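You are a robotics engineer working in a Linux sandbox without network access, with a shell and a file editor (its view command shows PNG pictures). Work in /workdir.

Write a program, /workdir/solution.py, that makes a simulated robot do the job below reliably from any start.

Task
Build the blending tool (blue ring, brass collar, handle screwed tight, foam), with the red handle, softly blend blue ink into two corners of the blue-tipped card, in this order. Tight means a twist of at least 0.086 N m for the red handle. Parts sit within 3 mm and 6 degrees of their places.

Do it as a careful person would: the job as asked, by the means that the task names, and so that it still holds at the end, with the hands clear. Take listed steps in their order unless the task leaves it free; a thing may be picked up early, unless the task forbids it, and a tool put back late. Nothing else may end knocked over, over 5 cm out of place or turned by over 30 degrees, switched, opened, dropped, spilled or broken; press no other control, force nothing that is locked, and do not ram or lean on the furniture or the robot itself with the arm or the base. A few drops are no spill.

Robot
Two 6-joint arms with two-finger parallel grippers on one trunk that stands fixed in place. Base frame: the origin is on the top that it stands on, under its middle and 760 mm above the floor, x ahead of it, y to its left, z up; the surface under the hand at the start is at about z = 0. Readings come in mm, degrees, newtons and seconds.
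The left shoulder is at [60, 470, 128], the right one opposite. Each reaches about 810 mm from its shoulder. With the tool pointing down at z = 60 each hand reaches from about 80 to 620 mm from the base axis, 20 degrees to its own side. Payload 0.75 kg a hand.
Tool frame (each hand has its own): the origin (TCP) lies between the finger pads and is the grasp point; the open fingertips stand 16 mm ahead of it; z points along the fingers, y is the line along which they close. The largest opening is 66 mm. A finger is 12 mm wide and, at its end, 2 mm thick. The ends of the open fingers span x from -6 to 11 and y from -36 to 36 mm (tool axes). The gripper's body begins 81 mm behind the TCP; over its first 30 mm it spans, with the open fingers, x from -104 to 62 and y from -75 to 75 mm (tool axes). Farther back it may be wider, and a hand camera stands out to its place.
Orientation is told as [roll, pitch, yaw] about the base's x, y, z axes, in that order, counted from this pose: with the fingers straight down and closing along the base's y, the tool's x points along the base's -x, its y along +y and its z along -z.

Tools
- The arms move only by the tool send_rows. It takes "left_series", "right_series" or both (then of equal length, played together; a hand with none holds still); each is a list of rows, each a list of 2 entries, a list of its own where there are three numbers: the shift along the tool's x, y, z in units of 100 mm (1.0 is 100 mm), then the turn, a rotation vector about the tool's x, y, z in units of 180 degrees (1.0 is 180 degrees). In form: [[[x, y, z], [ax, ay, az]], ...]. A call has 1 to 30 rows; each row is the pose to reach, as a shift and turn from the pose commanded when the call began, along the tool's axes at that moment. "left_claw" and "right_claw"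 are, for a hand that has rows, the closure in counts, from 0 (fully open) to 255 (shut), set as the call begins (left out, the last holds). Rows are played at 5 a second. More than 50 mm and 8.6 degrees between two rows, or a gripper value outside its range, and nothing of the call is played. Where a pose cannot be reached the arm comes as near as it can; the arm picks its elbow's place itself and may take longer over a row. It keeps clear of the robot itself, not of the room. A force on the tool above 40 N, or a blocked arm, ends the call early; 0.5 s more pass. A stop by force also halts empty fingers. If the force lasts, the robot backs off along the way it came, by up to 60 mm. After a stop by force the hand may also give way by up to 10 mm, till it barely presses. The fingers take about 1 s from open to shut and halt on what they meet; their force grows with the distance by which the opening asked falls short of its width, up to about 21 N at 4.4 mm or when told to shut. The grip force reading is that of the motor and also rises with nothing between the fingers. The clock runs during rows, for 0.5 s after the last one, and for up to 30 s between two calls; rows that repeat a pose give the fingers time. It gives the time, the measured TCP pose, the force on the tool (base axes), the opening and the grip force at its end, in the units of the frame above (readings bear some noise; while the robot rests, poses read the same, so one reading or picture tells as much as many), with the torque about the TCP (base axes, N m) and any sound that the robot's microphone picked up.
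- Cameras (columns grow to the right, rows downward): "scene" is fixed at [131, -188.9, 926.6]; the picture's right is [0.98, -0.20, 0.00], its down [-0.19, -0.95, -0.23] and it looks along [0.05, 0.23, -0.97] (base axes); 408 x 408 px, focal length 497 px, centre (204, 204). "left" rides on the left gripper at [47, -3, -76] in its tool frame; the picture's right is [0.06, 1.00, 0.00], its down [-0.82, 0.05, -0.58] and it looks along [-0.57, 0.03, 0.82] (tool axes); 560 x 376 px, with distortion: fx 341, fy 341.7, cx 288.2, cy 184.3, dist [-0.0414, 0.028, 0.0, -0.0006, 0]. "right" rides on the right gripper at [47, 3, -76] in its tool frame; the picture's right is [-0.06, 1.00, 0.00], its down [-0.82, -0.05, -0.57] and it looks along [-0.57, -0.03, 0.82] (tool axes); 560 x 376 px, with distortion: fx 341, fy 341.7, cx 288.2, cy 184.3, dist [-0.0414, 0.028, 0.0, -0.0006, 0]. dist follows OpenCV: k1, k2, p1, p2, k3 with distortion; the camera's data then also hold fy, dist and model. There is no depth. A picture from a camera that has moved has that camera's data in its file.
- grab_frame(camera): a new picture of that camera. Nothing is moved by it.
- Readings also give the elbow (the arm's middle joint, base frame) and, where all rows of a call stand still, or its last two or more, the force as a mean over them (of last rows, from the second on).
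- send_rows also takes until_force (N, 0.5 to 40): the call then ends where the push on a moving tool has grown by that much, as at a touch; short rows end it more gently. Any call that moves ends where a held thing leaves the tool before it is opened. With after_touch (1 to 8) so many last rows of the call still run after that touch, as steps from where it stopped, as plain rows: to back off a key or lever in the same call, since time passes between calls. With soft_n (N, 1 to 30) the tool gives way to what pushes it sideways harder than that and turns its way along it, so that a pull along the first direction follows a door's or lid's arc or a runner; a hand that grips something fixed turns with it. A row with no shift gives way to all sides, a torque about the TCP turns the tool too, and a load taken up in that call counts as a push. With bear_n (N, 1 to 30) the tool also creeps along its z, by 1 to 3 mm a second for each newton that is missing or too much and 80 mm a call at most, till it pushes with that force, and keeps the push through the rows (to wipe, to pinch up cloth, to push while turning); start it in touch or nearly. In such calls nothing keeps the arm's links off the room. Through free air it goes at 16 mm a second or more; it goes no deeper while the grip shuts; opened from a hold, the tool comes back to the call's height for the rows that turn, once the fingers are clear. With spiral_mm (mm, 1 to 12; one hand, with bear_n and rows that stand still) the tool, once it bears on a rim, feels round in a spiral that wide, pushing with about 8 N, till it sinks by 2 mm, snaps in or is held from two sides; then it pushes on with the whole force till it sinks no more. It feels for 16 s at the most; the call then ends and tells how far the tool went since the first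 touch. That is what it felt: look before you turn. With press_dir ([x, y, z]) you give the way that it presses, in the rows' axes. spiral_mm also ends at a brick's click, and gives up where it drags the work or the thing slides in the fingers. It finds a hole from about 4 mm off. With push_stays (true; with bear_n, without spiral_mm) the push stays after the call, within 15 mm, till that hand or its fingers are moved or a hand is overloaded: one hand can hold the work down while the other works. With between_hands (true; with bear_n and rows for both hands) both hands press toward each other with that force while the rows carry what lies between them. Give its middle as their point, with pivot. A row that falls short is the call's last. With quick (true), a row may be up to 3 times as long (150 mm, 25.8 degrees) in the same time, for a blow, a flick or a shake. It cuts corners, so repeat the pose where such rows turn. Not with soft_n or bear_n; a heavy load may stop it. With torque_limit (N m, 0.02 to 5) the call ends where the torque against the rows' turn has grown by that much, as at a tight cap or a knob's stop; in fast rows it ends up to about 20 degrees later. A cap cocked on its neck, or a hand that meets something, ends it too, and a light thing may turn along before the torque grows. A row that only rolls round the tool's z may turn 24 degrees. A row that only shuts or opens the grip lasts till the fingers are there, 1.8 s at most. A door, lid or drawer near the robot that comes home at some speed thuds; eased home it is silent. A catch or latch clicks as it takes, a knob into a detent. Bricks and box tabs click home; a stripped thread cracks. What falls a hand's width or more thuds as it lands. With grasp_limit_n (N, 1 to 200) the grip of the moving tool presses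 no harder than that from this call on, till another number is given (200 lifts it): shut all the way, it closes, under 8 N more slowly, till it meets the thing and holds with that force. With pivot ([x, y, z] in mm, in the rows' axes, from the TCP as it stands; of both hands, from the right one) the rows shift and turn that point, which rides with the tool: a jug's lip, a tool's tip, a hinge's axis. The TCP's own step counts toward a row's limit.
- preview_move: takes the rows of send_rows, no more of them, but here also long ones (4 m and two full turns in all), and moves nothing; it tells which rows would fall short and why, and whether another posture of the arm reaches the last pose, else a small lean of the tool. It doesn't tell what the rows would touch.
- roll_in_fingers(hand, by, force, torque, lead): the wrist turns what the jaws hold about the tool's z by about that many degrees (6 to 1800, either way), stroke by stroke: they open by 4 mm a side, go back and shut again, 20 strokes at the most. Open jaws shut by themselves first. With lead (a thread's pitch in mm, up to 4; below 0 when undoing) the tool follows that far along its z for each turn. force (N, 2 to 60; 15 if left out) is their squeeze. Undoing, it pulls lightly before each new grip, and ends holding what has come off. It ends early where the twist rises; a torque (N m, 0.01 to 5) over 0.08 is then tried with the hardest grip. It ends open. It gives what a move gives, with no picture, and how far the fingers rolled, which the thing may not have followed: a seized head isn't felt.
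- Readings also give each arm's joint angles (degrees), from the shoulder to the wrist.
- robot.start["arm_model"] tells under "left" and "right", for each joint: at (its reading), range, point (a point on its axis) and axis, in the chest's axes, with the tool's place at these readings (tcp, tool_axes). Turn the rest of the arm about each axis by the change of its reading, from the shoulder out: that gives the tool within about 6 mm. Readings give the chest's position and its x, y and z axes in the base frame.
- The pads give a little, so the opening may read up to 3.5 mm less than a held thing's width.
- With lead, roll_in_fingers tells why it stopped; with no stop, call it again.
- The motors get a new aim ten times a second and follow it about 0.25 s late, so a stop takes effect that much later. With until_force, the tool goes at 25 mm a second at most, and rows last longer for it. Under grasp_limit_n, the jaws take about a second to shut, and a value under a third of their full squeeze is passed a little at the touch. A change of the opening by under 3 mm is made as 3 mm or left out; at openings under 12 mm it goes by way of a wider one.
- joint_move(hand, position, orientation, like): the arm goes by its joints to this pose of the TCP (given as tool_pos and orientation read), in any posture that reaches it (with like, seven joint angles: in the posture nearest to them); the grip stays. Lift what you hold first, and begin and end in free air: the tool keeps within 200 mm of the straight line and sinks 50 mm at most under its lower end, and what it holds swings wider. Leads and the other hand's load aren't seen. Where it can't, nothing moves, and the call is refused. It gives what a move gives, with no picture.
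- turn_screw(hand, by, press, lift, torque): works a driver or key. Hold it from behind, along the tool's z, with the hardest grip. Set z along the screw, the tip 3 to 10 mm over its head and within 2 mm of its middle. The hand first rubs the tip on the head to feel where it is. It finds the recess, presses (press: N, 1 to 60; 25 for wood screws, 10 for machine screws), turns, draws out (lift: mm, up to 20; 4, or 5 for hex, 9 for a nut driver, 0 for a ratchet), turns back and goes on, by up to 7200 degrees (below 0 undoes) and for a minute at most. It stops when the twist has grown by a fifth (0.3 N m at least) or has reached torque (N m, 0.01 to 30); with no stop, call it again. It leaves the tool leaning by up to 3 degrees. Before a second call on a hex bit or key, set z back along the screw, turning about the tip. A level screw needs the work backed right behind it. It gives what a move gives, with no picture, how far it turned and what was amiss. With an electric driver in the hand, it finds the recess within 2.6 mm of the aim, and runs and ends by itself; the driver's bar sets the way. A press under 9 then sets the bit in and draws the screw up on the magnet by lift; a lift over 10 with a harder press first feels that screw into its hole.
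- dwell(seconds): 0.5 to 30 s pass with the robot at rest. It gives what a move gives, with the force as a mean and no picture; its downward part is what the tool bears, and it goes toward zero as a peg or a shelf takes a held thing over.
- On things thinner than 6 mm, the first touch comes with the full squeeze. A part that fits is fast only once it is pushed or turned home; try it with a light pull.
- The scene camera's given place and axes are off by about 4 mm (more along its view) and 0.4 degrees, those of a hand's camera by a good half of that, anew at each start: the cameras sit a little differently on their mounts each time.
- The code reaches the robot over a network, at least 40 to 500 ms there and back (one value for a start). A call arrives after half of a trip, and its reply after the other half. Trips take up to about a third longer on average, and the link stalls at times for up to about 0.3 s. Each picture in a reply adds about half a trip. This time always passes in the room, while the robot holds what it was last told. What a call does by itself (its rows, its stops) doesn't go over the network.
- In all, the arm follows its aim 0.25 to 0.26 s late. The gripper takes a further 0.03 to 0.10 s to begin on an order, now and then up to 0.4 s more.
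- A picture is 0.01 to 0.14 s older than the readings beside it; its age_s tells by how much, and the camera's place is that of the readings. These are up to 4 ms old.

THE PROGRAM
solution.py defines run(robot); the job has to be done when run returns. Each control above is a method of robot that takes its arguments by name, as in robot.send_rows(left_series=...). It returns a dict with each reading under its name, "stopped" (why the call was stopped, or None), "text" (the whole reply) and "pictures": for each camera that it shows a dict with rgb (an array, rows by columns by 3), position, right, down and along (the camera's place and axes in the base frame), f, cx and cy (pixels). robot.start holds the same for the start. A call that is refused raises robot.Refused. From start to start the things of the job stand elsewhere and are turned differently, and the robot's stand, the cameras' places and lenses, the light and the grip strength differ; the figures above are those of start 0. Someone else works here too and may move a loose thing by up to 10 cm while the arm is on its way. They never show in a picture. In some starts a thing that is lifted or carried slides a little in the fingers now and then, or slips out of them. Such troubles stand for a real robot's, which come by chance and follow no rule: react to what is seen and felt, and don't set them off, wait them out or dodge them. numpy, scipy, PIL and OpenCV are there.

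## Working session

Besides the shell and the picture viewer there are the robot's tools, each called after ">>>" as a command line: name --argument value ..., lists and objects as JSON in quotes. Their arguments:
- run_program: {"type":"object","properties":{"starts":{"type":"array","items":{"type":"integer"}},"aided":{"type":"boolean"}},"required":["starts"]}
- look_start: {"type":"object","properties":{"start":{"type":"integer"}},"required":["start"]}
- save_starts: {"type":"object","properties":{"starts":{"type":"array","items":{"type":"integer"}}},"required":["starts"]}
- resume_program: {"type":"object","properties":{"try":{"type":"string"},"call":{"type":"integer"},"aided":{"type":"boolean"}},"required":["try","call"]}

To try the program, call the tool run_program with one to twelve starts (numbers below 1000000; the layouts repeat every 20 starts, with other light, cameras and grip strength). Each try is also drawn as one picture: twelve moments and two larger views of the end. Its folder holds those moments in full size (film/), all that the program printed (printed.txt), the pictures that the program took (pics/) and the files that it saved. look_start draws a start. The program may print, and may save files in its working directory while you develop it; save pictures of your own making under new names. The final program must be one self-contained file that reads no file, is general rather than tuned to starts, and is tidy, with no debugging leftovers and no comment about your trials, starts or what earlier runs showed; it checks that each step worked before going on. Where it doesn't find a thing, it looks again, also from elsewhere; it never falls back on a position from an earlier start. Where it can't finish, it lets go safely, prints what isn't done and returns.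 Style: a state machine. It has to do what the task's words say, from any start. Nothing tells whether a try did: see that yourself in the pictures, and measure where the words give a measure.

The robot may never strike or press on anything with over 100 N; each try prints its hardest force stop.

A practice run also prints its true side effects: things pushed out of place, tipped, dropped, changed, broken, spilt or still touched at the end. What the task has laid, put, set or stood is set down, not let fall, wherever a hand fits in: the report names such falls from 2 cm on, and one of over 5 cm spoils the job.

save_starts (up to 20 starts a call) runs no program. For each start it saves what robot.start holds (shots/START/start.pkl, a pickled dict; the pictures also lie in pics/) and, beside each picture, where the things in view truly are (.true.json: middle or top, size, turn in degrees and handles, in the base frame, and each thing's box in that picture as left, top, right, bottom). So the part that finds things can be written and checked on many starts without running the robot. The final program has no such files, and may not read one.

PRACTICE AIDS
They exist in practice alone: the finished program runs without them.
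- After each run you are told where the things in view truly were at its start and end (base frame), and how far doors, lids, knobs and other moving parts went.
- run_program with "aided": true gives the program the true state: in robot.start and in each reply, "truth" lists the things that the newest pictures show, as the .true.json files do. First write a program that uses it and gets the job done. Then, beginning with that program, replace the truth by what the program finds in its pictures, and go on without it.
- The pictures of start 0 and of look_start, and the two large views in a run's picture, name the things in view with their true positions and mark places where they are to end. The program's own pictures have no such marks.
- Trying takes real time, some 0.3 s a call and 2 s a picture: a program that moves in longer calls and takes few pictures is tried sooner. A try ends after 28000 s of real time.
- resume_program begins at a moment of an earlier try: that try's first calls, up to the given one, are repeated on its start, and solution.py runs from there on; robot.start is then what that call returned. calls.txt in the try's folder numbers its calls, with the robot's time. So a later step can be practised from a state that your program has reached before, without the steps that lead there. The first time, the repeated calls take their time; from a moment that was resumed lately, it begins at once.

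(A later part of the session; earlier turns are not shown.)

```bash
cd /workdir && cat src/80_job.py
```

```text
# ---------------------------------------------------------------- the job

class State(enum.Enum):
    CALIBRATE = "measuring the arms"
    SURVEY = "finding the things"
    INSPECT = "checking the tool"
    RING = "the blue ring"
    COLLAR = "the brass collar"
    STAND = "standing the handle up"
    SCREW = "screwing the handle on"
    TIGHTEN = "tightening the handle"
    FOAM = "the foam"
    HAND_OVER = "passing the tool to the left hand"
    INK = "inking the foam"
    BLEND = "blending two corners"
    PUT_AWAY = "putting the tool down"
    DONE = "done"
    GIVE_UP = "giving up"


class Job:
    """The state machine. Each state is a method of the same name that returns the next state."""
    MOST_FAILURES, MOST_VISITS = 7, 45
    # Where to aim beside the stud's middle (tool x and y), attempt by attempt.
    STUD_NUDGES = [(0, 0), (0, 0), (-0.8, 0), (0.8, 0), (0, 0.7), (0, -0.7), (-1.6, 0), (1.6, 0)]
    # Yaw, lean, sideways tip and distance of the calibration's views, for the right hand.
    CALIBRATION_VIEWS = [(0, -10, 0, 230), (30, 0, 0, 220), (-45, -15, 0, 220), (105, 5, 0, 225), (-75, -15, 0, 210),
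                         (45, -10, 28, 230), (55, 0, -28, 240), (0, 25, 0, 260)]
    # Place and yaw of the views over each hand's side of the table, and of further ones for a wider search.
    SURVEY_VIEWS = {"right": [(290, 10, -85), (150, -135, 0), (290, -290, 90), (430, -135, 180)],
                    "left": [(290, 50, 80), (170, 230, 0), (280, 400, -90)]}
    WIDER_VIEWS = {"right": [(300, -200, -90), (290, -330, 0), (290, -100, 20), (300, -60, 130), (280, -260, 170)],
                   "left": [(300, 250, 90), (290, 300, 0), (290, 100, -20), (300, 60, -130), (300, 260, -170)]}

    def __init__(self, robot):
        self.robot, self.room = robot, Room()
        self.left, self.right = Hand(robot, "left", self.room), Hand(robot, "right", self.room)
        self.calibration = Calibration([self.left, self.right])
        self.state, self.failures, self.visits = State.CALIBRATE, collections.Counter(), collections.Counter()
        self.overview = {}
        self.stack, self.tight, self.blue_corner = HEAD, False, None
        self.turns, self.patches, self.rounds_since_ink = 0.0, None, None
        self.depth, self.gain, self.card_home = 1.5, 0.04, None

    def run(self):
        while self.state not in (State.DONE, State.GIVE_UP):
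            mark(self)
            self.visits[self.state] += 1
            try:
                if self.visits[self.state] > self.MOST_VISITS:
                    raise Trouble("it makes no headway")
                self.state = getattr(self, self.state.name.lower())()
            except (Trouble, self.robot.Refused) as trouble:
                print(f"Trouble with {self.state.value}: {trouble}")
                self.state = self.recover()
        self.finish()

    def recover(self):
        """Empty and raise the hands, and tell where to go on."""
        self.failures[self.state] += 1
        if not self.secure() or self.failures[self.state] >= self.MOST_FAILURES or self.visits[self.state] > self.MOST_VISITS:
            return State.GIVE_UP
        return self.state if self.state in (State.CALIBRATE, State.SURVEY) else State.INSPECT

    def secure(self):
        for _ in range(4):
            try:
                for hand in sorted((self.left, self.right), key=lambda hand: hand.grip is not None):
                    self.empty(hand)
                return True
            except (Trouble, self.robot.Refused) as trouble:
                print(f"Trouble with emptying the hands: {trouble}")
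        return False

    def empty(self, hand):
        hand.read(self.robot.dwell(seconds=0.5))
        if hand.grip and hand.width < hand.grip.width / 2:
            self.room.fits[hand.grip.part] = Fit(at_height(hand.pose()[0], 0))
            hand.grip = None
        if hand.grip:
            self.use(hand).lift(30)
            hand.put_down(unsure=35.0 if hand.grip.part.shape.height > 50 else 8.0)
        elif not hand.parked:
            hand.open(max(34.0, hand.width + 10))
            if hand.pose()[0][2] < 150:
                hand.back_off(50)

    def finish(self):
        for hand in (self.left, self.right):
            try:
                hand.park()
            except (Trouble, self.robot.Refused) as trouble:
                print(f"Could not park the {hand.hand} hand: {trouble}")
        step = STACKS.index(self.stack)
        steps = {"the blue ring": step >= 1, "the brass collar": step >= 2, "the red handle, screwed tight": self.tight,
                 "the foam": step >= 4, "two blended corners": self.patches == [],
                 "standing the tool on the table": self.state is State.DONE}
        missing = [name for name, done in steps.items() if not done]
        print("Not done: " + "; ".join(missing) if missing else "The job is done.")

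    # ------------------------------------------------------------ finding things

    def use(self, hand):
        """Make room for one hand by parking the other."""
        (self.left if hand is self.right else self.right).park()
        return hand

    def look_around(self, hand, places):
        self.use(hand)
        if not hand.grip and hand.width < 60:
            hand.open(66)
        shots = []
        for x, y, yaw in places:
            hand.travel(hand.within_reach(np.array([x, y, 220.0]), tool_pose(yaw, -10)), tool_pose(yaw, -10))
            shots.append(hand.shoot())
        return shots

    def nearest_hand(self, point):
        return self.right if norm((point - self.right.shoulder)[:2]) < 590 else self.left

    def examine(self, parts, point, attempt=0, hand=None):
        """Look closely at a place; the one of these parts that lies near it, with its fit, or None."""
        hand = self.use(hand or self.nearest_hand(point))
        if not hand.grip and hand.width < 50:
            hand.open(66)
        shots = hand.look_at(point, max(part.shape.height for part in parts), attempt)
        found = [(fit, part) for part in parts for fit in part.find(shots, point, 120)[:1]]
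        fit, part = max(found, key=lambda entry: entry[0].support, default=(Fit(point), None))
        trace("examine", point, [(part.name, fit.foot, round(fit.tilt), round(float(fit.support), 2)) for fit, part in found], fits=part and (shots, part, fit))
        if fit.support < 0.4:
            return None
        for other in parts:
            self.room.fits.pop(other, None)
        self.room.note(part, fit)
        return part, fit

    def locate(self, parts, hand=None):
        """Find one of these parts: first where it was last, then all over the table."""
        known = [part.middle(self.room.fits[part]) for part in parts if part in self.room.fits]
        searches = [(self.right, self.SURVEY_VIEWS), (self.left, self.SURVEY_VIEWS),
                    (self.right, self.WIDER_VIEWS), (self.left, self.WIDER_VIEWS)]
        for attempt in range(len(searches) + 1):
            for point in known:
                for again in range(3):
                    found = self.examine(parts, point, attempt + again, hand)
                    if not found:
                        break
                    part, fit = found
                    if fit.support > 0.55 and norm((part.middle(fit) - point)[:2]) < 25:
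                        return found
                    point = part.middle(fit)
            if attempt < len(searches) and hand in (None, searches[attempt][0]):
                searcher, views = searches[attempt]
                shots = self.look_around(searcher, views[searcher.hand])
                fits = [(fit.support, part.middle(fit)) for part in parts for fit in part.find(shots, WORK_MIDDLE, 700)[:2]]
                known = [point for support, point in sorted(fits, key=lambda entry: -entry[0])[:2] if support > 0.3]
        raise Trouble(f"the {parts[0].name} is not to be found")

    def find_slab(self, slab, shots):
        """Enter the place of a slab if the shots show it; of several cards, the one with a blue corner."""
        places = slab.find(shots)
        if slab is CARD:
            tints = {place: np.nan_to_num(corner_tints(shots, place)).max() for place in places}
            places = sorted((place for place in places if tints[place] > 0.06), key=tints.get, reverse=True)
        if places:
            place, before = places[0], self.room.places.get(slab, places[0])
            self.room.note_slab(Place(slab, place.centre, place.yaw + 180 * (place.axes[0] @ before.axes[0] < 0)))
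        return bool(places)

    def watch(self, slab, point, attempt=0):
        """Shots of the card or the pad around a point; None if it had gone and was found elsewhere."""
        shots = self.use(self.left).look_at(point, 0, attempt)
        place = max((slab.track(shots, self.room.places[slab], reach) for reach in (14, 30)), key=lambda found: found.support)
        trace("watch", slab.name, place.centre, place.yaw, place.support, fits=(shots, slab, place))
        if place.support > 0.5:
            self.room.note_slab(place)
            return shots
        for views in (self.SURVEY_VIEWS, self.WIDER_VIEWS):
            shots += self.look_around(self.left, views["left"])
            if self.find_slab(slab, shots):
                return None
        raise Trouble(f"the {slab.name} is not to be found")

    # ------------------------------------------------------------ the states

    def calibrate(self):
        """Fit each arm's errors to the grain of the table, and bring both arms into one frame."""
        shift = 25.0 * self.failures[State.CALIBRATE]
        for hand in (self.right, self.left):
            self.use(hand)
            agreed = []
            for yaw, lean, tip, distance in self.CALIBRATION_VIEWS:
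                yaw, tip = -hand.side * yaw, -hand.side * tip
                R = turn(heading(yaw) * math.radians(tip)) @ tool_pose(yaw, lean)
                hand.move(hand.view_pose(np.array([270, (60 + shift) * hand.side, 0]), R, distance, 22), R)
                agreed.append(self.calibration.add(View(hand.snap(), hand, hand.q.copy())))
            self.overview[hand.hand] = []
            for x, y, yaw in self.SURVEY_VIEWS[hand.hand]:
                hand.move([x, y, 220], tool_pose(yaw, -10))
                self.overview[hand.hand].append(View(hand.snap(), hand, hand.q.copy()))
                agreed.append(self.calibration.add(self.overview[hand.hand][-1]))
            trace(hand.hand, np.array(agreed, int), np.degrees(hand.error[6:12]))
            if sum(agreed) < 8:
                raise Trouble(f"the {hand.hand} camera's views do not agree")
        if not self.calibration.join():
            raise Trouble("the two cameras' views do not agree")
        return State.SURVEY

    def survey(self):
        """Chart the table, and note roughly where the job's things lie."""
        shots = {hand: [Shot(view.picture, view.arm, view.q, 66) for view in views] for hand, views in self.overview.items()}
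        everything = [Shot(view.picture, view.arm, view.q, 66) for view in self.calibration.views]
        self.room.chart(everything)
        for slab, hand in ((FELT, self.right), (CARD, self.left), (PAD, self.left)):
            if not self.find_slab(slab, shots[hand.hand]):
                shots[hand.hand] += self.look_around(hand, self.WIDER_VIEWS[hand.hand])
                self.room.chart(everything + shots["left"] + shots["right"])
                if not self.find_slab(slab, shots[hand.hand]):
                    raise Trouble(f"the {slab.name} is not to be found")
        for place in list(self.room.places.values()):
            self.room.note_slab(place)
        self.blue_corner = np.nanargmax(corner_tints(shots["left"], self.room.places[CARD]))
        for part in (HEAD, RING, COLLAR, HANDLE, FOAM):
            for fit in part.find(shots["right"], WORK_MIDDLE, 700)[:1]:
                self.room.note(part, fit)
        trace({part.name: fit.foot for part, fit in self.room.fits.items()})
        self.calibration = self.overview = None
        return State.INSPECT

    def inspect(self):
        """See how far the tool is built, and go on from there."""
        step = STACKS.index(self.stack)
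        self.stack, fit = self.locate(STACKS[3:] if self.tight else STACKS[max(step - 1, 0):min(step + 2, 4)])
        if fit.tilt > 1:
            self.stand_up(self.stack, fit)
            return State.INSPECT
        if self.stack is WITH_HANDLE:
            return State.FOAM if self.tight else State.TIGHTEN if self.turns > SCREW_TURNS - 0.5 else State.SCREW
        if self.stack is WITH_FOAM:
            return State.DONE if self.patches == [] else State.HAND_OVER
        return {HEAD: State.RING, WITH_RING: State.COLLAR, WITH_COLLAR: State.STAND}[self.stack]

    def ring(self):
        return self.add_washer(RING, HEAD_TOP)

    def collar(self):
        return self.add_washer(COLLAR, RING_TOP)

    def add_washer(self, part, seat):
        """Take a washer, laying it flat first if need be, and lower it over the stud."""
        hand = self.right
        for _ in range(4):
            fit = self.locate([part])[1]
            holder = self.pick(part, fit, disc_grasps(part, fit), 14.0, 2 * part.shape.radius + np.array([-4, 1]))
            if holder.grip.axis[2] > 0:
                holder.grip.foot, holder.grip.axis = holder.grip.foot + part.shape.height * holder.grip.axis, -holder.grip.axis
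            holder.lift(25)
            if holder is hand and angle_between(hand.grip.axis, -UP) < 20:
                break
            holder.put_down(also=hand)
        else:
            raise Trouble(f"the {part.name} does not lie flat")
        self.onto_stud(0.0, seat)
        self.room.fits.pop(self.stack)
        hand.let_go(hand.width + 11)
        self.stack = STACKS[STACKS.index(self.stack) + 1]
        self.room.fits[self.stack] = Fit(at_height(self.room.fits.pop(part).foot, 0))
        return State.INSPECT

    def pick(self, part, fit, options, stand_off, widths, hands=None):
        """Take a part with the first hand that has a grasp for it."""
        options = list(options)
        for hand in hands or (self.right, self.left):
            grasp = hand.choose_grasp(part, options)[1]
            trace("grasp", part.name, hand.hand, grasp and (grasp[0], grasp[1][:, 2], grasp[2]))
            if grasp:
                self.use(hand).take(part, fit, grasp, stand_off, widths)
                return hand
        raise Trouble(f"there is no room to grasp the {part.name}")

    def onto_stud(self, roll, seat):
        """Lower the part in the right hand over the stud, down to the height `seat` over the head's foot."""
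        hand, stack, R = self.right, self.room.fits[self.stack], None

        def goal(height):
            return stack.at(height) - R @ hand.grip.foot

        for nudge in self.STUD_NUDGES:
            if R is None:
                R = self.stud_axes(stack, roll)
                hand.travel(goal(STUD_TOP + 26), R)
< truncated lines 294-298 >
...          stack, R = self.locate([self.stack], hand)[1], None
                continue
            self.room.fits[self.stack] = seen
            R, foot = hand.grip.upright(R), hand.grip.foot
            stack = Fit(seen.foot + R[:, :2] @ nudge)
            miss = hand.home_in(goal(STUD_TOP), R, foot, 2.0, 0.5, 3)
            trace("over", miss, R.T @ (hand.locus(foot)[0] - seen.at(STUD_TOP)))
            hand.lower(stack.at(STUD_TOP - 5)[2], foot, step=1.8, push=3.5, toward=stack.at(STUD_TOP))
            height = hand.locus(foot)[0][2] - stack.foot[2]
            trace("height", height, R.T @ (hand.locus(foot)[0] - seen.at(height)))
            if height < STUD_TOP - 3.0:
                if seat < STUD_TOP - 8:
                    hand.follow(hand.line(goal(seat + 4), R, 3), free=False)
                    hand.lower(stack.at(seat - 3)[2], foot, step=2.5, push=3.5, straight=True)
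                    trace("seat", hand.locus(foot)[0] - seen.at(seat))
                return
            if height > STUD_TOP + 1:
                hand.grip.foot = foot - (height - STUD_TOP) * hand.grip.axis
            stack = seen
            hand.move(goal(STUD_TOP + 26), R, step=7)
        raise Trouble(f"the {hand.grip.part.name} does not go over the stud")

    def stud_axes(self, stack, roll):
        """The right tool's axes over the stud: roomy, and with the last joint near `roll`."""
        hand, scored = self.right, []
        for change in range(0, 181, 20):
            for angle in {roll + change, roll - change}:
                if abs(angle) < 165:
                    R = hand.grip.upright(hand.rolled(stack.at(100), tool_pose(0), angle))
                    p = stack.at(RING_TOP) - R @ hand.grip.foot
                    scored.append((self.room.ease(hand.body(p, R), self.stack) - change / 20, R))
        return max(scored, key=lambda entry: entry[0])[1]

    def stand_up(self, part, fit):
        """Take the lying handle or tool aslant, and stand it on a free spot."""
        hand = self.pick(part, fit, lying_grasps(part, fit), 25.0, (11, 20))
        hand.lift(40)
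        hand.shoot()
        hand.put_down(also=self.right if part is not WITH_FOAM else None)

    def take_upright(self, part, fit, hands):
        return self.pick(part, fit, upright_grasps(part, fit), 62.0, FERRULE_WIDTHS, hands)

    def stand(self):
        """Stand the handle up, take it again from above, and set it on the stud."""
        for _ in range(4):
            fit = self.locate([HANDLE])[1]
            if fit.tilt < 1:
                break
            self.stand_up(HANDLE, fit)
        else:
            raise Trouble("the red handle does not stand")
        hand = self.take_upright(HANDLE, fit, None)
        hand.lift(20)
        if hand is self.left:
            hand.put_down(also=self.right)
            return State.STAND
        self.onto_stud(-160.0, STUD_TOP - 5)
        self.turns = 0.0
        return State.SCREW

    def screw(self):
        """Turn the handle down the stud, stroke by stroke, with the head standing on the table."""
        hand = self.right
        if not hand.grip:
            self.take_upright(WITH_HANDLE, self.room.fits[WITH_HANDLE], [hand])
        self.room.fits.pop(WITH_COLLAR, None)
        self.stack = WITH_HANDLE
        while True:
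            grip, hand.grip = hand.grip, None
            self.room.fits[WITH_HANDLE] = Fit(at_height(grip.fit(*hand.pose()).foot, 0))
            hand.shift(-3 * UP)
            stroke = min(160 - math.degrees(hand.aim[5]), 360 * (SCREW_TURNS - self.turns))
            hand.roll(stroke, 16)
            self.turns += stroke / 360
            self.room.fits[WITH_HANDLE] = stack = Fit(at_height(grip.fit(*hand.pose()).foot, 0))
            trace("turned", self.turns, grip.fit(*hand.pose()).foot, hand.width)
            hand.relax()
            hand.open(32)
            if self.turns > SCREW_TURNS - 0.2:
                break
            hand.roll(-160 - math.degrees(hand.aim[5]))
            handle = Fit(stack.at(COLLAR_TOP + max(0.0, 3 - PITCH * self.turns)))
            R = hand.rolled(stack.at(54), tool_pose(0), -160)
            hand.close_on(HANDLE, handle, ferrule_point(HANDLE, handle, R), R, FERRULE_WIDTHS)
        hand.back_off(62)
        return State.TIGHTEN

    def tighten(self):
        """The left hand holds the head in the air while the right one turns the handle home."""
        left, right = self.left, self.right
        fit = self.locate([WITH_HANDLE], right)[1]
        self.take_upright(WITH_HANDLE, fit, [right])
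        right.lift(25)
        stayed = refine(WITH_COLLAR.sights([right.plain_shot()]), fit, (1, 0.7, 0.5), (0.5, 0.05, 0.01))
        trace("stayed", stayed.support)
        if stayed.support > 0.5:
            self.stack, self.room.fits[WITH_COLLAR] = WITH_COLLAR, stayed
            right.grip = Grip(HANDLE, Fit(right.grip.fit(*right.pose()).at(COLLAR_TOP)), right.pose(), right.width)
            raise Trouble("the handle's thread has not caught")
        right.shoot()
        holding = tool_pose(60, -60)
        up = holding[:, 0]
        R = right.rolled(MEETING + 47 * up, turn_onto(UP, up) @ tool_pose(0), -40)
        right.travel(MEETING - 9.5 * up - R @ right.grip.foot, R)
        idle = np.mean(self.twists(math.inf)[5:])
        right.roll(-75)
        self.hold_head(holding)
        for _ in range(8):
            start = right.aim[5]
            twist = np.convolve(self.twists(idle + 2 * TIGHT), np.ones(4) / 4, "valid").max() - idle
            trace("twist", twist, right.width, left.width)
            self.tight = twist >= 1.25 * TIGHT
            if self.tight:
                break
            grip = right.grip
            right.open(30)
            right.roll(math.degrees(start - right.aim[5]))
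            right.shut()
            right.grip = grip
        right.roll(-2)
        left.open(52)
        left.back_off(110)
        right.shoot()
        self.use(right).put_down(near=self.room.fits[FOAM].foot if FOAM in self.room.fits else WORK_MIDDLE, unsure=5.0)
        if not self.tight:
            raise Trouble("the twist does not rise")
        return State.INSPECT

    def twists(self, enough):
        """Roll the right wrist onward in steps, till the torque against them is enough; the torque at each."""
        readings = []
        while len(readings) < 4 or (len(readings) < 15 and np.mean(readings[-4:]) < enough):
            self.right.roll(5)
            reply = self.right.reply
            readings.append(-read_rotation(reply["right_orientation"])[:, 2] @ reply["right_moment"])
        trace(np.array(readings))
        return readings

    def hold_head(self, R):
        """Close the left fingers on the head of the tool that hangs in the right hand."""
        left, shots = self.left, []
        left.open(52)
        left.travel(MEETING + R @ [15, 0, -110], R)
        shots.append(left.shoot())
        left.move(MEETING + R @ [0, 0, -55], R)
        shots.append(left.shoot())
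        guess = self.right.grip.fit(*self.right.pose())
        starts = [Fit(guess.at(-slid) + aside * R[:, 1], guess.axis) for slid in np.arange(-4, 24, 1.5) for aside in (-3, 0, 3)]
        fit = best_fit(WITH_COLLAR.sights(shots), starts, (5, 5, 3))
        trace("head seen", R.T @ (fit.foot - guess.foot), R.T @ fit.axis, fit.support, fits=(shots, WITH_COLLAR, fit))
        if fit.support < 0.45:
            raise Trouble("the head does not hang under the handle")
        R = turn_onto(R[:, 0], fit.axis) @ R
        p = fit.at(9.5) - R @ [3, 0, 8]
        left.move(p - 26 * R[:, 2], R, step=10)
        for ahead in (13, 0):
            left.trim(p, TCP, 1.0, 2, along=R[:, 2])
            left.shift(((p - left.pose()[0]) @ R[:, 2] - ahead) * R[:, 2])
        left.trim(p, TCP, 0.6, 4, along=R[:, 2])
        left.shut()
        trace("head held", R.T @ (left.pose()[0] - p), left.width)
        if not 27 < left.width < 32:
            raise Trouble("the left fingers did not close on the head as they should")

    def foam(self):
        """Press the head onto the foam disc, which clings to it."""
        hand, tool = self.right, self.room.fits[WITH_HANDLE]
        disc = self.locate([FOAM], hand)[1]
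        self.take_upright(WITH_HANDLE, tool, [hand])
        hand.lift(20)
        for _ in range(3):
            R = self.stud_axes(disc, math.degrees(hand.q[5]))
            hand.travel(disc.at(FOAM_THICKNESS + 40) - R @ hand.grip.foot, R)
            shot = hand.shoot()
            seen = refine(FOAM.sights([shot]), disc, (3, 2, 1.5, 1, 0.7, 0.5), (1, 0.05, 0.01))
            trace("foam seen", seen.foot - disc.foot, seen.support, fits=(shot, FOAM, seen))
            if seen.support > 0.25 and norm(seen.foot - disc.foot) < 2:
                break
            disc = self.locate([FOAM], hand)[1]
        else:
            raise Trouble("the foam is not under the head")
        R, foot, top = hand.grip.upright(R), hand.grip.foot, seen.at(FOAM_THICKNESS)
        miss = hand.home_in(top - R @ foot, R, foot, 2.5, 0.7, 6)
        trace("over foam", miss, hand.locus(foot)[0] - top)
        touched = hand.lower(top[2] - 5, foot, step=2.5, push=6.0, toward=top)
        trace("foam touch", touched, hand.locus(foot)[0] - top)
        hand.lift(30)
        del self.room.fits[FOAM]
        hand.grip = Grip(WITH_FOAM, Fit(hand.grip.fit(*hand.pose()).at(-FOAM_THICKNESS)), hand.pose(), hand.width)
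        self.stack = WITH_FOAM
        hand.put_down(near=MEETING, also=self.left)
        return State.INSPECT

    def hand_over(self):
        """The left hand, which reaches the pad and the card, takes the finished tool."""
        hand = self.take_upright(WITH_FOAM, self.room.fits[WITH_FOAM], (self.left, self.right))
        hand.lift(20)
        hand.shoot()
        if hand is self.right:
            hand.put_down(near=MEETING, also=self.left)
            return State.INSPECT
        self.check_firm_grip()
        return State.INK if self.rounds_since_ink is None else State.BLEND

    def check_firm_grip(self):
        grip = self.left.grip
        if grip.foot[2] > 65 or angle_between(grip.axis, -UP) > 13 or grip.width < FERRULE_WIDTHS[0]:
            raise Trouble("the tool has slid in the fingers")

    def brush_axes(self, point):
        """The left tool's axes at a point, with the closing line across the way from the shoulder."""
        return self.left.grip.upright(tool_pose(bearing(point - self.left.shoulder)))

    def ink(self):
        """Tap the foam on the pad three times."""
        hand = self.left
        if self.watch(PAD, self.room.places[PAD].centre) is None:
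            return State.INK
        self.check_firm_grip()
        middle = at_height(self.room.places[PAD].centre, PAD.height)
        R = self.brush_axes(middle)
        hand.travel(middle + 30 * UP - R @ hand.grip.foot, R)
        for _ in range(3):
            hand.touch(middle - R @ hand.grip.foot, R, 4.5)
        hand.lift(30)
        self.rounds_since_ink, self.gain = 0, max(self.gain, 0.03)
        return State.BLEND

    def choose_patches(self):
        """The two blank corners with the most room around them."""
        hand, card = self.left, self.room.places[CARD]
        scored = []
        for patch in (Patch(index) for index in range(4) if index != self.blue_corner):
            tip = patch.frame(card)[0]
            R = self.brush_axes(tip)
            p = tip - R @ hand.grip.foot
            scored.append((self.room.ease(hand.body(p, R), enough=20) - hand.effort((p, R)), patch))
        trace("corners", [(round(score, 1), patch.frame(card)[0]) for score, patch in scored])
        return [patch for _, patch in sorted(scored, key=lambda entry: -entry[0])[:2]]

    def blend(self):
        """Look at the corner in work; if it is not blue enough yet, give it a round of light rubs."""
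        self.patches = self.patches or self.choose_patches()
        patch = self.patches[0]
        for attempt in range(4):
            tip, inward = patch.frame(self.room.places[CARD])
            shots = self.watch(CARD, tip + 30 * inward, attempt)
            if shots is None:
                self.card_home = None
                return State.BLEND
            tint = corner_tints(shots, self.room.places[CARD])[patch.index]
            trace("tint", patch.index, tint, [round(float(corner_tints([s], self.room.places[CARD])[patch.index]), 2) for s in shots], self.rounds_since_ink)
            if not np.isnan(tint):
                break
        else:
            raise Trouble("the card's corner is not to be seen")
        if patch.new_rubs:
            self.gain = (tint - patch.tint) / patch.new_rubs
            self.depth = np.clip(self.depth + 0.6 * (self.gain < Patch.GAINS[0]) - 0.6 * (self.gain > Patch.GAINS[1]), 0.3, 4.0)
        patch.tint, patch.new_rubs = tint, 0
        if patch.done:
            self.patches.pop(0)
            self.rounds_since_ink = None
            return State.INK if self.patches else State.PUT_AWAY
        if self.gain < Patch.GAINS[0] and self.rounds_since_ink > 1:
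            return State.INK
        self.check_firm_grip()
        self.brush(patch, int(np.clip((Patch.WANTED - tint) / max(self.gain, 0.01) + 1, 4, 12)))
        return State.BLEND

    def brush(self, patch, count):
        """Feel for the card at the corner's tip, then rub that many spots, the less the farther they lie from the tip.

        The loose card follows the foam a little, so each rub ends a step toward where the card lay at first.
        """
        hand, card = self.left, self.room.places[CARD]
        tip = patch.frame(card)[0]
        R = self.brush_axes(tip)
        self.card_home = card.centre if self.card_home is None else self.card_home
        onward = np.clip((self.card_home - card.centre) @ R[:, 1] / 8, -3.0, 3.0)
        poses = (patch.next_spot(card) - R @ hand.grip.foot for _ in range(4 * count))
        free = (p for p in poses if all(self.room.gap(hand.body(p + way * R[:, 1], R)) > 1 for way in (-Patch.REACH, Patch.REACH)))
        spots = list(itertools.islice(free, count))
        if not spots:
            raise Trouble("there is no room to rub the card's corner")
        distances = [norm(p + R @ hand.grip.foot - tip) for p in spots]
        first = spots[np.argmin(distances)]
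        hand.travel(first + 30 * UP, R)
        level = hand.touch(first, R, 2.5)
        trace("brush", self.depth, self.gain, len(spots), onward)
        self.rounds_since_ink += 1
        for p, distance in zip(spots, distances):
            hand.rub(at_height(p, level), R, Patch.REACH * (1 - distance / 80) * (-1) ** patch.new_rubs, self.depth, onward)
            patch.new_rubs += 1
        hand.lift(25)

    def put_away(self):
        self.left.put_down(near=MEETING)
        return State.INSPECT


WORK_MIDDLE, MEETING = np.array([270.0, -100.0, 0.0]), np.array([290.0, -10.0, 140.0])
SCREW_TURNS, PITCH, FERRULE_WIDTHS, TIGHT = 3.95, 0.8, (15.0, 18.5), 0.086


def run(robot):
    Job(robot).run()
```

```bash
cd /workdir && grep -v '^grip\|^rub\|^homing\|^examine\|^last look\|^at \|^width\|^grasp\|^touch\|^watch' runs/051_start68/trace.txt | sed -E 's/ring\[.*ndle/ndle/' | cut -c1-130; ls runs/051_start68 runs/051_start68/film; cat dev/card.py
```

```text
== CALIBRATE call 0 t0 p0 head[311,-57,22]t0y-36 ndle[135,-24,9]t89y91 disc[274,-133,12]t180y-84
right [1 1 1 1 1 1 1 1 1 1 1 1] [ 0.    0.15  0.26  0.23  0.98 -5.63]
left [1 1 1 1 1 1 1 1 1 1 1] [-0.01 -0.14 -0.06  1.76  1.06  2.6 ]
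== SURVEY call 53 t118 p23 head[311,-57,22]t0y-36 ndle[135,-24,9]t89y91 disc[274,-133,12]t180y-84
{'wooden head': ([306.21, -58.33,  -0.  ]), 'blue ring': ([ 190.02, -125.17,    9.  ]), 'brass collar': ([ 339.11, -135.36,   -0. 
== INSPECT call 53 t118 p23 head[311,-57,22]t0y-36 ndle[135,-24,9]t89y91 disc[274,-133,12]t180y-84
== RING call 58 t137 p25 head[311,-57,22]t0y-36 ndle[135,-24,9]t89y91 disc[274,-133,12]t180y-84
stud [ 0.02  0.   -0.  ] 0.87 #4
over 0.13 [ 0.21 -0.09  0.71]
height 37.87 [ 1.66 -0.13 -0.  ]
seat [0.88 0.82 0.39]
== INSPECT call 88 t180 p29 head[311,-56,22]t0y-36 ndle[135,-24,9]t89y91 disc[274,-133,12]t180y-84
== COLLAR call 93 t188 p31 head[311,-56,22]t0y-36 ndle[135,-24,9]t89y91 disc[274,-133,12]t180y-84
stud [-0.08  0.31  0.  ] 0.83 #9
over 0.60 [-1.12 -0.33 -3.38]
height 38.52 [ 0.69  0.36 -0.  ]
seat [ 1.06  1.87 -0.61]
== INSPECT call 135 t244 p35 head[312,-55,22]t0y-35 ndle[135,-24,9]t89y91 disc[274,-133,12]t180y-84
== STAND call 140 t252 p37 head[312,-55,22]t0y-35 ndle[135,-24,9]t89y91 disc[274,-133,12]t180y-84
put red handle -1.23 [200.6  -32.02  16.25] [ 0.  0. -1.] tilt 88.65
sunk True [ 1.34 -0.24 -0.23]
put red handle -0.08 [193.71 -43.52  49.77] [ 0.75  0.43 -0.51] tilt 0.00
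sunk True [ 1.16 -2.24 -1.21]
stud [-0.06 -0.2   0.  ] 0.79 #20
over 0.39 [ 0.05 -0.06 -2.52]
height 38.60 [-1.72  0.43 -0.02]
== SCREW call 221 t399 p49 head[311,-56,22]t0y-35 ndle[311,-56,67]t1y55 disc[274,-133,12]t180y-84
turned 0.89 [308.48 -56.78  36.78] 16.50
turned 1.78 [308.94 -56.27  36.78] 16.50
turned 2.67 [310.67 -53.99  35.95] 16.50
turned 3.56 [312.54 -51.79  35.37] 16.30
turned 3.95 [312.73 -53.46  34.63] 16.50
== TIGHTEN call 283 t500 p53 head[317,-52,22]t0y-108 ndle[317,-52,63]t0y75 disc[274,-133,12]t180y-84
stayed 0.28
[-0.   -0.    0.07 -0.02  0.05  0.06  0.04  0.06  0.02  0.05  0.03 -0.03  0.05  0.07  0.01]
head seen [ 1.12 -0.07  0.69] [ 1.   -0.01  0.01] 0.72 #28
head held [0.18 0.06 0.92] 29.80
[ 0.03  0.08 -0.03  0.01  0.05  0.02  0.01 -0.01 -0.05  0.03 -0.01  0.01  0.    0.04  0.04]
twist -0.01 16.20 29.80
[0.04 0.05 0.14 0.25 0.19 0.16 0.22 0.29]
twist 0.18 16.30 29.80
put tool -0.06 [ 361.07 -138.16   55.41] [ 0.01  0.01 -1.  ] tilt 0.00
sunk True [ 1.82  0.26 -0.41]
== INSPECT call 373 t620 p61 head[367,-138,22]t0y170 ndle[367,-138,63]t0y-115 disc[274,-133,12]t180y-84
== FOAM call 378 t628 p63 head[367,-138,22]t0y170 ndle[367,-138,63]t0y-115 disc[274,-133,12]t180y-84
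foam seen [-0.19  0.31 -0.  ] 0.80 #34
over foam 0.42 [-0.08  0.23  1.9 ]
foam touch True [-0.03  0.41 -0.49]
put tool with the foam -0.12 [279.78 -20.01  59.45] [ 0.01 -0.01 -1.  ] tilt 0.00
sunk True [-0.12  1.46 -0.57]
== INSPECT call 413 t687 p67 head[284,-19,28]t0y-161 ndle[284,-19,69]t0y-86 disc[284,-19,3]t180y-65
== HAND_OVER call 418 t694 p69 head[284,-19,28]t0y-161 ndle[284,-19,69]t0y-86 disc[284,-19,3]t180y-65
== INK call 428 t720 p71 head[284,-19,44]t1y-161 ndle[283,-19,86]t1y-86 disc[284,-19,19]t179y-65
== BLEND call 460 t770 p73 head[230,316,86]t3y-146 ndle[228,317,128]t3y-71 disc[231,314,61]t177y-50
corners [(-0.0, ([215.58, 121.72,   0.5 ])), (-0.0, ([355.77, 229.08,   0.5 ])), (-0.0, ([216.07, 229.72,   0.5 ]))]
tint 0 0.00 [0.0, 0.0] 0
brush 1.50 0.04 10 0.00
== BLEND call 494 t845 p75 head[220,126,59]t1y-173 ndle[220,127,100]t1y-98 disc[220,125,34]t179y-77
tint 0 0.24 [0.24, 0.24] 1
brush 1.50 0.02 7 -0.15
== BLEND call 521 t905 p77 head[227,136,61]t1y-174 ndle[226,136,103]t1y-99 disc[227,135,36]t179y-78
tint 0 0.39 [0.39, 0.38] 2
== INK call 525 t914 p79 head[314,207,100]t2y-169 ndle[314,208,142]t2y-94 disc[314,206,76]t178y-73
== BLEND call 555 t961 p81 head[232,314,84]t2y-152 ndle[231,315,126]t2y-77 disc[233,313,60]t178y-56
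tint 2 0.00 [0.0, 0.0] 0
brush 1.50 0.03 12 0.47
== BLEND call 593 t1046 p83 head[351,202,58]t0y-149 ndle[351,202,100]t0y-74 disc[352,201,34]t180y-53
tint 2 0.27 [0.27, 0.26] 1
brush 1.50 0.02 6 -0.11
== BLEND call 618 t1100 p85 head[353,233,59]t0y-149 ndle[353,233,101]t0y-74 disc[353,232,35]t180y-53
tint 2 0.33 [0.33, 0.33] 2
== INK call 622 t1108 p87 head[370,303,100]t1y-140 ndle[370,303,142]t1y-65 disc[371,302,76]t179y-44
== BLEND call 653 t1156 p89 head[230,316,84]t2y-153 ndle[229,317,126]t2y-78 disc[231,315,60]t178y-57
tint 2 0.34 [0.34, 0.33] 0
brush 2.10 0.03 4 0.50
== BLEND call 675 t1201 p91 head[351,224,57]t0y-150 ndle[351,225,99]t0y-75 disc[352,224,32]t180y-53
tint 2 0.41 [0.41, 0.41] 1
== PUT_AWAY call 679 t1210 p93 head[367,298,101]t1y-140 ndle[366,298,143]t1y-65 disc[368,297,76]t179y-44
put tool with the foam -0.05 [280.68 -21.1   56.87] [-0.02  0.02 -1.  ] tilt 0.00
sunk True [ 0.48  0.01 -0.64]
== INSPECT call 690 t1232 p93 head[285,-18,28]t0y-170 ndle[285,-18,69]t0y-95 disc[285,-19,3]t180y-74
!! The job is done.
== end call 697
runs/051_start68:
calls.txt
ck135.pkl
ck140.pkl
ck221.pkl
ck283.pkl
ck373.pkl
ck378.pkl
ck413.pkl
ck418.pkl
ck428.pkl
ck460.pkl
ck494.pkl
ck521.pkl
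ck525.pkl
ck53.pkl
ck555.pkl
ck58.pkl
ck593.pkl
ck618.pkl
ck622.pkl
ck653.pkl
ck675.pkl
ck679.pkl
ck690.pkl
ck88.pkl
ck93.pkl
film
film.png
log.pkl
moves.pkl
pics
printed.txt
solution.py
trace.txt

runs/051_start68/film:
00_0s.png
01_41s.png
02_82s.png
03_156s.png
04_218s.png
05_307s.png
06_421s.png
07_580s.png
08_752s.png
09_926s.png
10_1085s.png
11_1255s.png
# usage: python dev/card.py run idx,idx ; rectified card views + blueness
import sys; sys.path.insert(0,'/workdir/dev')
from s import *
import glob
run=glob.glob(f'/workdir/runs/{sys.argv[1]}*')[0]
L=load(run+'/log.pkl')
idx=[k for k,(l,f) in enumerate(L) if f[1] is CARD]
sel=[idx[int(k[1:])] if k[0]=='c' else int(k) for k in sys.argv[2].split(',')]
rows=[]
for k in sel:
    line,(shots,part,place)=L[k]
    u,v=np.meshgrid(np.arange(-76,76,.5),np.arange(-60,60,.5))
    P=place.at(np.dstack([u,v]))
    ims=[]
    for s in shots[:2]:
        uv=s.project(P); ok=(s.inside(uv,1)*sample(s.free,uv))[...,None]
        im=(sample(s.rgb,uv)*ok).astype(np.uint8)[:,:,::-1]
        c=sample(s.colour,uv); b=-(c[...,1]+c[...,2]); w=np.percentile(b[(ok[...,0]>.5)&(np.abs(u)<66)&(np.abs(v)<50)],35)
        hm=(cv2.applyColorMap(np.clip((b-w)*400+20,0,255).astype(np.uint8),cv2.COLORMAP_TURBO)*ok).astype(np.uint8)
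        ims+=[np.ascontiguousarray(im),hm]
    cv2.putText(ims[0],f'#{k}',(4,14),0,.5,(0,255,255),1)
    rows.append(np.hstack(ims))
cv2.imwrite('/workdir/tmp/v.png',np.vstack(rows))
```

```bash
cd /workdir && python dev/card.py 051_start61 c-1 && cp tmp/v.png tmp/a.png && python dev/card.py 051_start68 c-1 && python -c "
import cv2,numpy as np
a=cv2.imread('tmp/a.png');b=cv2.imread('tmp/v.png');cv2.imwrite('tmp/v.png',np.vstack([a,b]))"; cat src/60_hand.py src/75_patch.py
```

```text
# ---------------------------------------------------------------- a hand at work

MOST_PICTURES = 390


class Grip:
    """A part in the fingers: its foot and its axis in the tool's frame, and the opening that holds it."""

    def __init__(self, part, fit, tool, width):
        p, R = tool
        self.part, self.foot, self.axis, self.width = part, R.T @ (fit.foot - p), R.T @ fit.axis, width

    def fit(self, p, R):
        return Fit(p + R @ self.foot, R @ self.axis)

    def upright(self, R, share=1.0):
        """The tool's axes, turned from R so that the part stands upright."""
        return turn_onto(R @ self.axis, UP, share) @ R


class Hand(Arm):
    """An arm that knows the room and what it holds."""

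    def __init__(self, robot, hand, room):
        super().__init__(robot, hand)
        self.room, self.grip, self.parked = room, None, False

    def play(self, rows, aim, **options):
        self.parked = False
        super().play(rows, aim, **options)
        if self.grip and self.width < self.grip.width / 2:
            raise Trouble(f"the {self.grip.part.name} has left the {self.hand} hand")

    def snap(self):
        self.room.pictures += 1
        if self.room.pictures > MOST_PICTURES:
            raise Trouble("it has taken too many pictures")
        return self.robot.grab_frame(camera=self.hand)["pictures"][self.hand]

    def open(self, width):
        self.grip = None
        self.claw(round(255 * max(0.0, 1 - width / 66)))

    def shut(self):
        self.claw(255, 6)

    def relax(self):
        """Stop pushing: aim where the joints are."""
        self.send([self.q + self.lag.mean(0)], 1)

    def plain_shot(self):
        return Shot(self.snap(), self, self.q.copy(), self.width)

    def shoot(self):
        """A shot of the room; it also tells how a held part sits, which is then masked out."""
        shot = self.plain_shot()
        if self.grip:
            self.check_grip(shot)
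            shot.hide(self.grip.part.shape.skin(self.grip.fit(*shot.tool), 1.0))
        return shot

    def body(self, p, R, width=None):
        """Points on the hand and its load, were the tool at that pose."""
        points = p + hand_points(round(width or self.width)) @ R.T
        return np.r_[points, self.grip.part.shape.skin(self.grip.fit(p, R))] if self.grip else points

    def rolled(self, p, R, degrees):
        """The axes R, turned about the fingers so that the last joint reads that angle."""
        for start in (0, 90):
            Q = R @ turn([0, 0, math.radians(start)])
            q = self.posture(p, Q)
            if q is not None:
                return Q @ turn([0, 0, math.radians(degrees) - q[5]])
        raise Trouble(f"the {self.hand} hand cannot reach {np.round(p)}")

    def effort(self, *poses):
        """How awkward the poses are for the arm, from 0 up; infinite if one is out of reach."""
        postures = [self.posture(p, R) for p, R in poses]
        if any(q is None for q in postures):
            return math.inf
        return max(max(0.0, 25 - self.leeway(q)) / 3 + abs(q[5] - self.q[5]) / 2 for q in postures)

    def within_reach(self, p, R):
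        for _ in range(30):
            if self.posture(p, R) is not None:
                break
            p = p + 5 * unit(at_height(self.shoulder - p, 0))
        return p

    def route(self, p, R, height, detour):
        """Joint waypoints up, across and down to a pose, and those of the way across."""
        now, axes = self.pose()
        start = self.within_reach(at_height(now, height), axes) if now[2] < height - 3 else None
        end = self.within_reach(at_height(p, height), R) if p[2] < height - 3 else None
        aside = at_height([max(now[0], p[0], 240), (now[1] + p[1]) / 2 + 40 * self.side], max(now[2], height))
        stops = ([(start, axes, 0)] * (start is not None) + [(aside, axes, 1), (aside, R, 1)] * detour
                 + [(end, R, 1)] * (end is not None) + [(p, R, end is None)])
        path, across = [self.q], []
        for place, turned, sideways in stops:
            leg = self.line(place, turned, *((14.0, 6.0) if self.grip else (30.0, 7.5)), start=path[-1])
            path, across = path + leg + leg[-1:], across + (path[-1:] + leg) * sideways
        return path[1:-1], across

    def travel(self, p, R):
        """Go to a pose, no higher over the table than it takes to pass everything."""
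        best = -math.inf, None
        for detour in (False, True):
            for height in range(45, 240, 15):
                try:
                    path, across = self.route(np.asarray(p, float), R, height, detour)
                except Trouble:
                    continue
                clouds = [self.body(*self.pose(q)) for q in across]
                gap = min(min(self.room.gap(points), points[:, 2].min() - 10) for points in clouds)
                if gap > 10:
                    return self.follow(path)
                best = max(best, (gap, path), key=lambda entry: entry[0])
        if best[0] < 0:
            raise Trouble(f"the {self.hand} hand has no free way to {np.round(p)}")
        return self.follow(best[1])

    def back_off(self, distance):
        """Draw the fingers back along their length."""
        p, R = self.pose()
        self.move(self.within_reach(p - distance * R[:, 2], R), R, step=8)

    def park(self):
        if not self.parked:
            self.travel([300, 480 * self.side, 280], tool_pose(0))
        self.parked = True

    def touch(self, p, R, push):
        """Let the load rest for a moment on something near that pose; the height of the tool there."""
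        self.hover(p, R, 10)
        self.lower(p[2] + 2.5, step=5, push=15)
        if not self.lower(p[2] - 8, step=2.0, push=push):
            raise Trouble(f"the {self.grip.part.name} meets nothing")
        trace("touch", self.pose()[0] - p)
        level = self.pose()[0][2]
        self.rise(level + 8)
        return level

    def rub(self, p, R, reach, depth, onward):
        """Rub lightly about a pose, to and fro, and leave `onward` mm beside it.

        The shoulder dips, and the whole arm swings along the closing line, where the load cannot tip.
        """
        self.hover(p, R, 6)
        down = self.aim + np.clip(self.pose()[0][2] - p[2] + depth, 0, 14) * self.dip()
        course = reach * np.array([0, 0.7, 1, 0.7, 0, -0.7, -1, -0.7, 0]) + np.linspace(0, onward, 9)
        angles = self.q[0] + course / (self.chain.jacobian(self.q)[:3, 0] @ R[:, 1])
        aims = [down] + [np.r_[angle + self.lag[int(angle > last), 0], down[1:]] for last, angle in zip(angles, angles[1:])]
        lifted = aims[-1] + np.eye(6)[1] * (self.lag[0, 1] - self.lag[1, 1]) - 13 * self.dip()
        trace("rub", self.pose()[0] - p)
        self.send(aims + [aims[-1], lifted], 0)
        trace("rub end", self.pose()[0] - p)
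        self.rise(p[2] + 5)

    # ------------------------------------------------------------ looking

    def view_pose(self, point, R, distance, off_axis, aside=0.0):
        """Where the tool must be for its camera to see a point that many degrees off the fingers' direction."""
        way = R @ unit([-math.tan(math.radians(off_axis)), math.tan(math.radians(aside)), 1])
        return point - distance * way - R @ self.mount[0]

    def views(self, point, distance, off_axis, aside, first_yaw=0):
        """The reachable, free poses from which to look at a point, each with its cost, by their yaw."""
        views = {}
        for yaw in range(first_yaw, first_yaw + 360, 30):
            R = tool_pose(yaw)
            for extra in (0, 25, 50, 80):
                p = self.view_pose(point, R, distance + extra, off_axis, aside)
                points = self.body(p, R)
                if self.room.gap(points) > 10 and points[:, 2].min() > 25:
                    views[yaw] = self.effort((p, R)) + extra / 40, p, R
                    break
        return {yaw: view for yaw, view in views.items() if view[0] < math.inf}

    def look_at(self, point, height, attempt=0):
        """Shots of a thing of that height from two sides, past what the hand holds; each attempt takes other sides."""
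        point, shots, first = at_height(point, 0.4 * height), [], None
        for side in (1, -1):
            distance, off_axis, aside = (235, 17, 24 * side) if self.grip else (165 + height / 2, 24 + height / 10, 0)
            views = (self.views(point, distance + 20 * attempt, off_axis, aside, 10 * attempt)
                     or self.views(point, 280, 20 if self.grip else 48, 1.4 * aside))
            if not views:
                raise Trouble(f"the {self.hand} hand cannot look at {np.round(point)}")
            order = sorted(views, key=lambda yaw: views[yaw][0])
            if first is None:
                yaw = first = order[4 * attempt % len(order)]
            else:
                yaw = min(order, key=lambda yaw: views[yaw][0] - 8 * abs(math.sin(math.radians(yaw - first))) * (not self.grip))
            self.travel(*views[yaw][1:])
            shots.append(self.shoot())
        return shots

    def check_grip(self, shot):
        """Measure in a shot how the part sits in the fingers; it may have slid, or swung about the fingertips."""
        part, guess, (p, R) = self.grip.part, self.grip.fit(*shot.tool), shot.tool
        tips = p + 13 * R[:, 2]

        def starts(slides, swings):
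            return [Fit(tips + Q @ (guess.foot - tips) + R @ (x, 0, z), Q @ guess.axis)
                    for Q in (turn(R[:, 1] * math.radians(swing)) for swing in swings) for x in (-2, 0, 2) for z in slides]

        sights = part.held_sights(shot)
        held = best_fit(sights, starts([0], [0]), (2, 0.3, 0.01))
        slid = best_fit(sights, starts([0, 5, 10, 16], [0]), (3, 3, 0.01))
        free = best_fit(sights, starts([0, 5, 10, 16], [-20, -10, 0, 10, 20]), (3, 3, 10))
        trust = 0.01 if part.colour == "red" else 0.06
        fit = max((held.support + 2 * trust, held), (slid.support + trust, slid), (free.support, free), key=lambda entry: entry[0])[1]
        trace("grip", part.name, self.grip.foot, self.grip.axis, *[(Grip(part, f, shot.tool, 0).foot, Grip(part, f, shot.tool, 0).axis, round(float(f.support), 2)) for f in (held, slid, free)], self.width, fits=(shot, part, fit))
        if fit.support < 0.3:
            raise Trouble(f"the {part.name} does not sit in the fingers as it should")
        self.grip = Grip(part, fit, shot.tool, self.width)

    # ------------------------------------------------------------ taking and putting down

    def choose_grasp(self, part, options):
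        """The best of several (cost, place, axes, opening), or None, after its score; each is raised clear of the ground."""
        best = -90.0, None
        for cost, p, R, width in options:
            points = p + hand_points(round(width)) @ R.T
            rise = max(0.0, (self.room.level(points) - points[:, 2]).max() - 0.5)
            score = self.room.ease(points + rise * UP, part) - cost - 4 * rise if rise < 2.5 else -math.inf
            if score > best[0]:
                score -= self.effort((p, R), (p - 40 * R[:, 2], R), (p + 50 * UP, R))
                best = max(best, (score, (p + rise * UP, R, width)), key=lambda entry: entry[0])
        return best

    def take(self, part, fit, grasp, stand_off, widths):
        p, R, width = grasp
        self.open(width)
        self.travel(p - stand_off * R[:, 2], R)
        self.close_on(part, fit, p, R, widths)
        del self.room.fits[part]

    def close_on(self, part, fit, p, R, widths):
        """Take a last look at a part from close by, go to the grasp, and close the fingers."""
        shot = self.shoot()
        starts = [fit, scan([shot.unmasked()], part.shape, fit, 10, "red")] if part is HANDLE else [fit]
        seen = max((refine(part.held_sights(shot), start, (3, 2, 1.5, 1, 0.7, 0.5), (3, 0.05, 0.01)) for start in starts),
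                   key=lambda found: found.support)
        trace("last look", part.name, seen.foot - fit.foot, seen.support, fits=(shot, part, seen))
        if seen.support < 0.35 or norm(seen.foot - fit.foot) > 4.5 * len(starts):
            raise Trouble(f"the {part.name} is no longer where it was")
        p = p + seen.foot - fit.foot
        miss = self.home_in(p, R, TCP, 0.5, 2.0, 2)
        trace("at", miss, self.pose()[0] - p)
        if self.pose()[0][2] > p[2] + 3:
            raise Trouble(f"the fingers came to rest short of the {part.name}")
        self.shut()
        trace("width", self.width)
        if not widths[0] < self.width < widths[1]:
            raise Trouble(f"the fingers did not close on the {part.name} as they should")
        self.grip = Grip(part, seen, self.pose(), self.width)
        self.grip.foot[1], self.grip.axis = 0.0, unit(self.grip.axis * [1, 0, 1])

    def lift(self, distance):
        p, R = self.pose()
        self.move(self.within_reach(p + distance * UP, R), R, step=7)

    def resting_poses(self, spot):
        """Poses that put the held part on a spot: upright if the hand may lean so far, a disc as nearly so as it can."""
        shape, points = self.grip.part.shape, hand_points(round(self.width))
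        for yaw in range(0, 360, 30):
            for share in np.linspace(1, 0, 21) if shape.height < 30 else (1.0, 0.95, 0.9, 0.0):
                R = self.grip.upright(tool_pose(yaw), share)
                skin = shape.skin(self.grip.fit(np.zeros(3), R))
                p = spot - at_height(skin.mean(0), skin[:, 2].min())
                if ((p + points @ R.T)[:, 2] > np.where(points[:, 2] > -8, -0.8, 8.0)).all():
                    yield p, R
                    break

    def free_spots(self, near, hands):
        """Bare places near a point that these hands reach, the best first."""
        ranked = []
        for x in range(140, 440, 20):
            for y in range(-380, 460, 20):
                spot = np.array([x, y, 0.0])
                reaches = [norm((spot - hand.shoulder)[:2]) for hand in hands]
                if 200 < min(reaches) and max(reaches) < 555:
                    gap = min(self.room.gap(spot[None]), self.room.places[CARD].beyond(spot) if CARD in self.room.places else 99)
                    ranked.append((min(gap, 55) - norm((spot - near)[:2]) / 12 - max(0, 190 - math.hypot(x, y)), spot))
        return [spot for _, spot in sorted(ranked, key=lambda entry: -entry[0])[:10]]

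    def put_down(self, near=None, also=None, unsure=3.0):
        """Set the held part on a free spot; `unsure` is how much lower than thought it may hang."""
        part, best = self.grip.part, (-math.inf, None)
        for rank, spot in enumerate(self.free_spots(self.pose()[0] if near is None else near, [self, also or self])):
            for p, R in self.resting_poses(spot):
                score = self.room.ease(self.body(p, R, self.width + 20)) - rank
                if score > best[0]:
                    score -= self.effort((p, R), (p + 45 * UP, R), (p - 45 * R[:, 2], R))
                    if part.colour == "red" and self.grip.fit(p, R).tilt > 45:
                        score += self.choose_grasp(part, lying_grasps(part, self.grip.fit(p, R)))[0]
                    best = max(best, (score, (p, R)), key=lambda entry: entry[0])
        if best[1] is None:
            raise Trouble(f"there is no free place for the {part.name}")
        p, R = best[1]
        trace("put", self.grip.part.name, best[0], p, R[:, 2], "tilt", self.grip.fit(p, R).tilt)
        self.travel(p + (unsure + 20) * UP, R)
        self.move(p + (unsure + 3) * UP, R, step=5)
        self.lower(p[2] + unsure - 1, step=6, push=12, straight=True)
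        touched = self.lower(p[2] - 7, step=2.0 if unsure < 10 else 3.0, push=3.5, straight=True)
        trace("sunk", touched, self.pose()[0] - p)
        self.let_go(self.width + 18)

    def let_go(self, width):
        """Open the fingers on a part that rests, and leave it."""
        part, fit = self.grip.part, self.grip.fit(*self.pose())
        top = (self.grip.foot + part.shape.height * self.grip.axis)[2]
        self.relax()
        self.open(width)
        self.back_off(26 - min(top, 0.0))
        self.room.note(part, fit)


# ---------------------------------------------------------------- blending

class Patch:
    """The ink on one corner of the card."""
    # The tint that is aimed at, the least and most that a rub should add to it, and how far a rub goes to each side.
    WANTED, GAINS, REACH = 0.39, (0.011, 0.028), 6.5

    def __init__(self, index):
        self.index, self.tint, self.spots, self.new_rubs = index, 0.0, 0, 0

    @property
    def done(self):
        return self.tint >= self.WANTED * (0.93 if self.spots < 64 else 0.7)

    def frame(self, card):
        """The corner's tip and the way into the card."""
        return card.at(CORNERS[self.index] * CARD.half), -unit(CORNERS[self.index] @ card.axes)

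    def next_spot(self, card):
        """The next of a series of spots that cover a fan, more densely toward the tip."""
        u, v = (self.spots * 0.7548777 + 0.5) % 1, (self.spots * 0.5698403 + 0.5) % 1
        self.spots += 1
        tip, inward = self.frame(card)
        depth = -3 + 35 * u ** 1.5
        return tip + depth * inward + (2 * v - 1) * (7 + 0.9 * depth) * np.cross(UP, inward)
```

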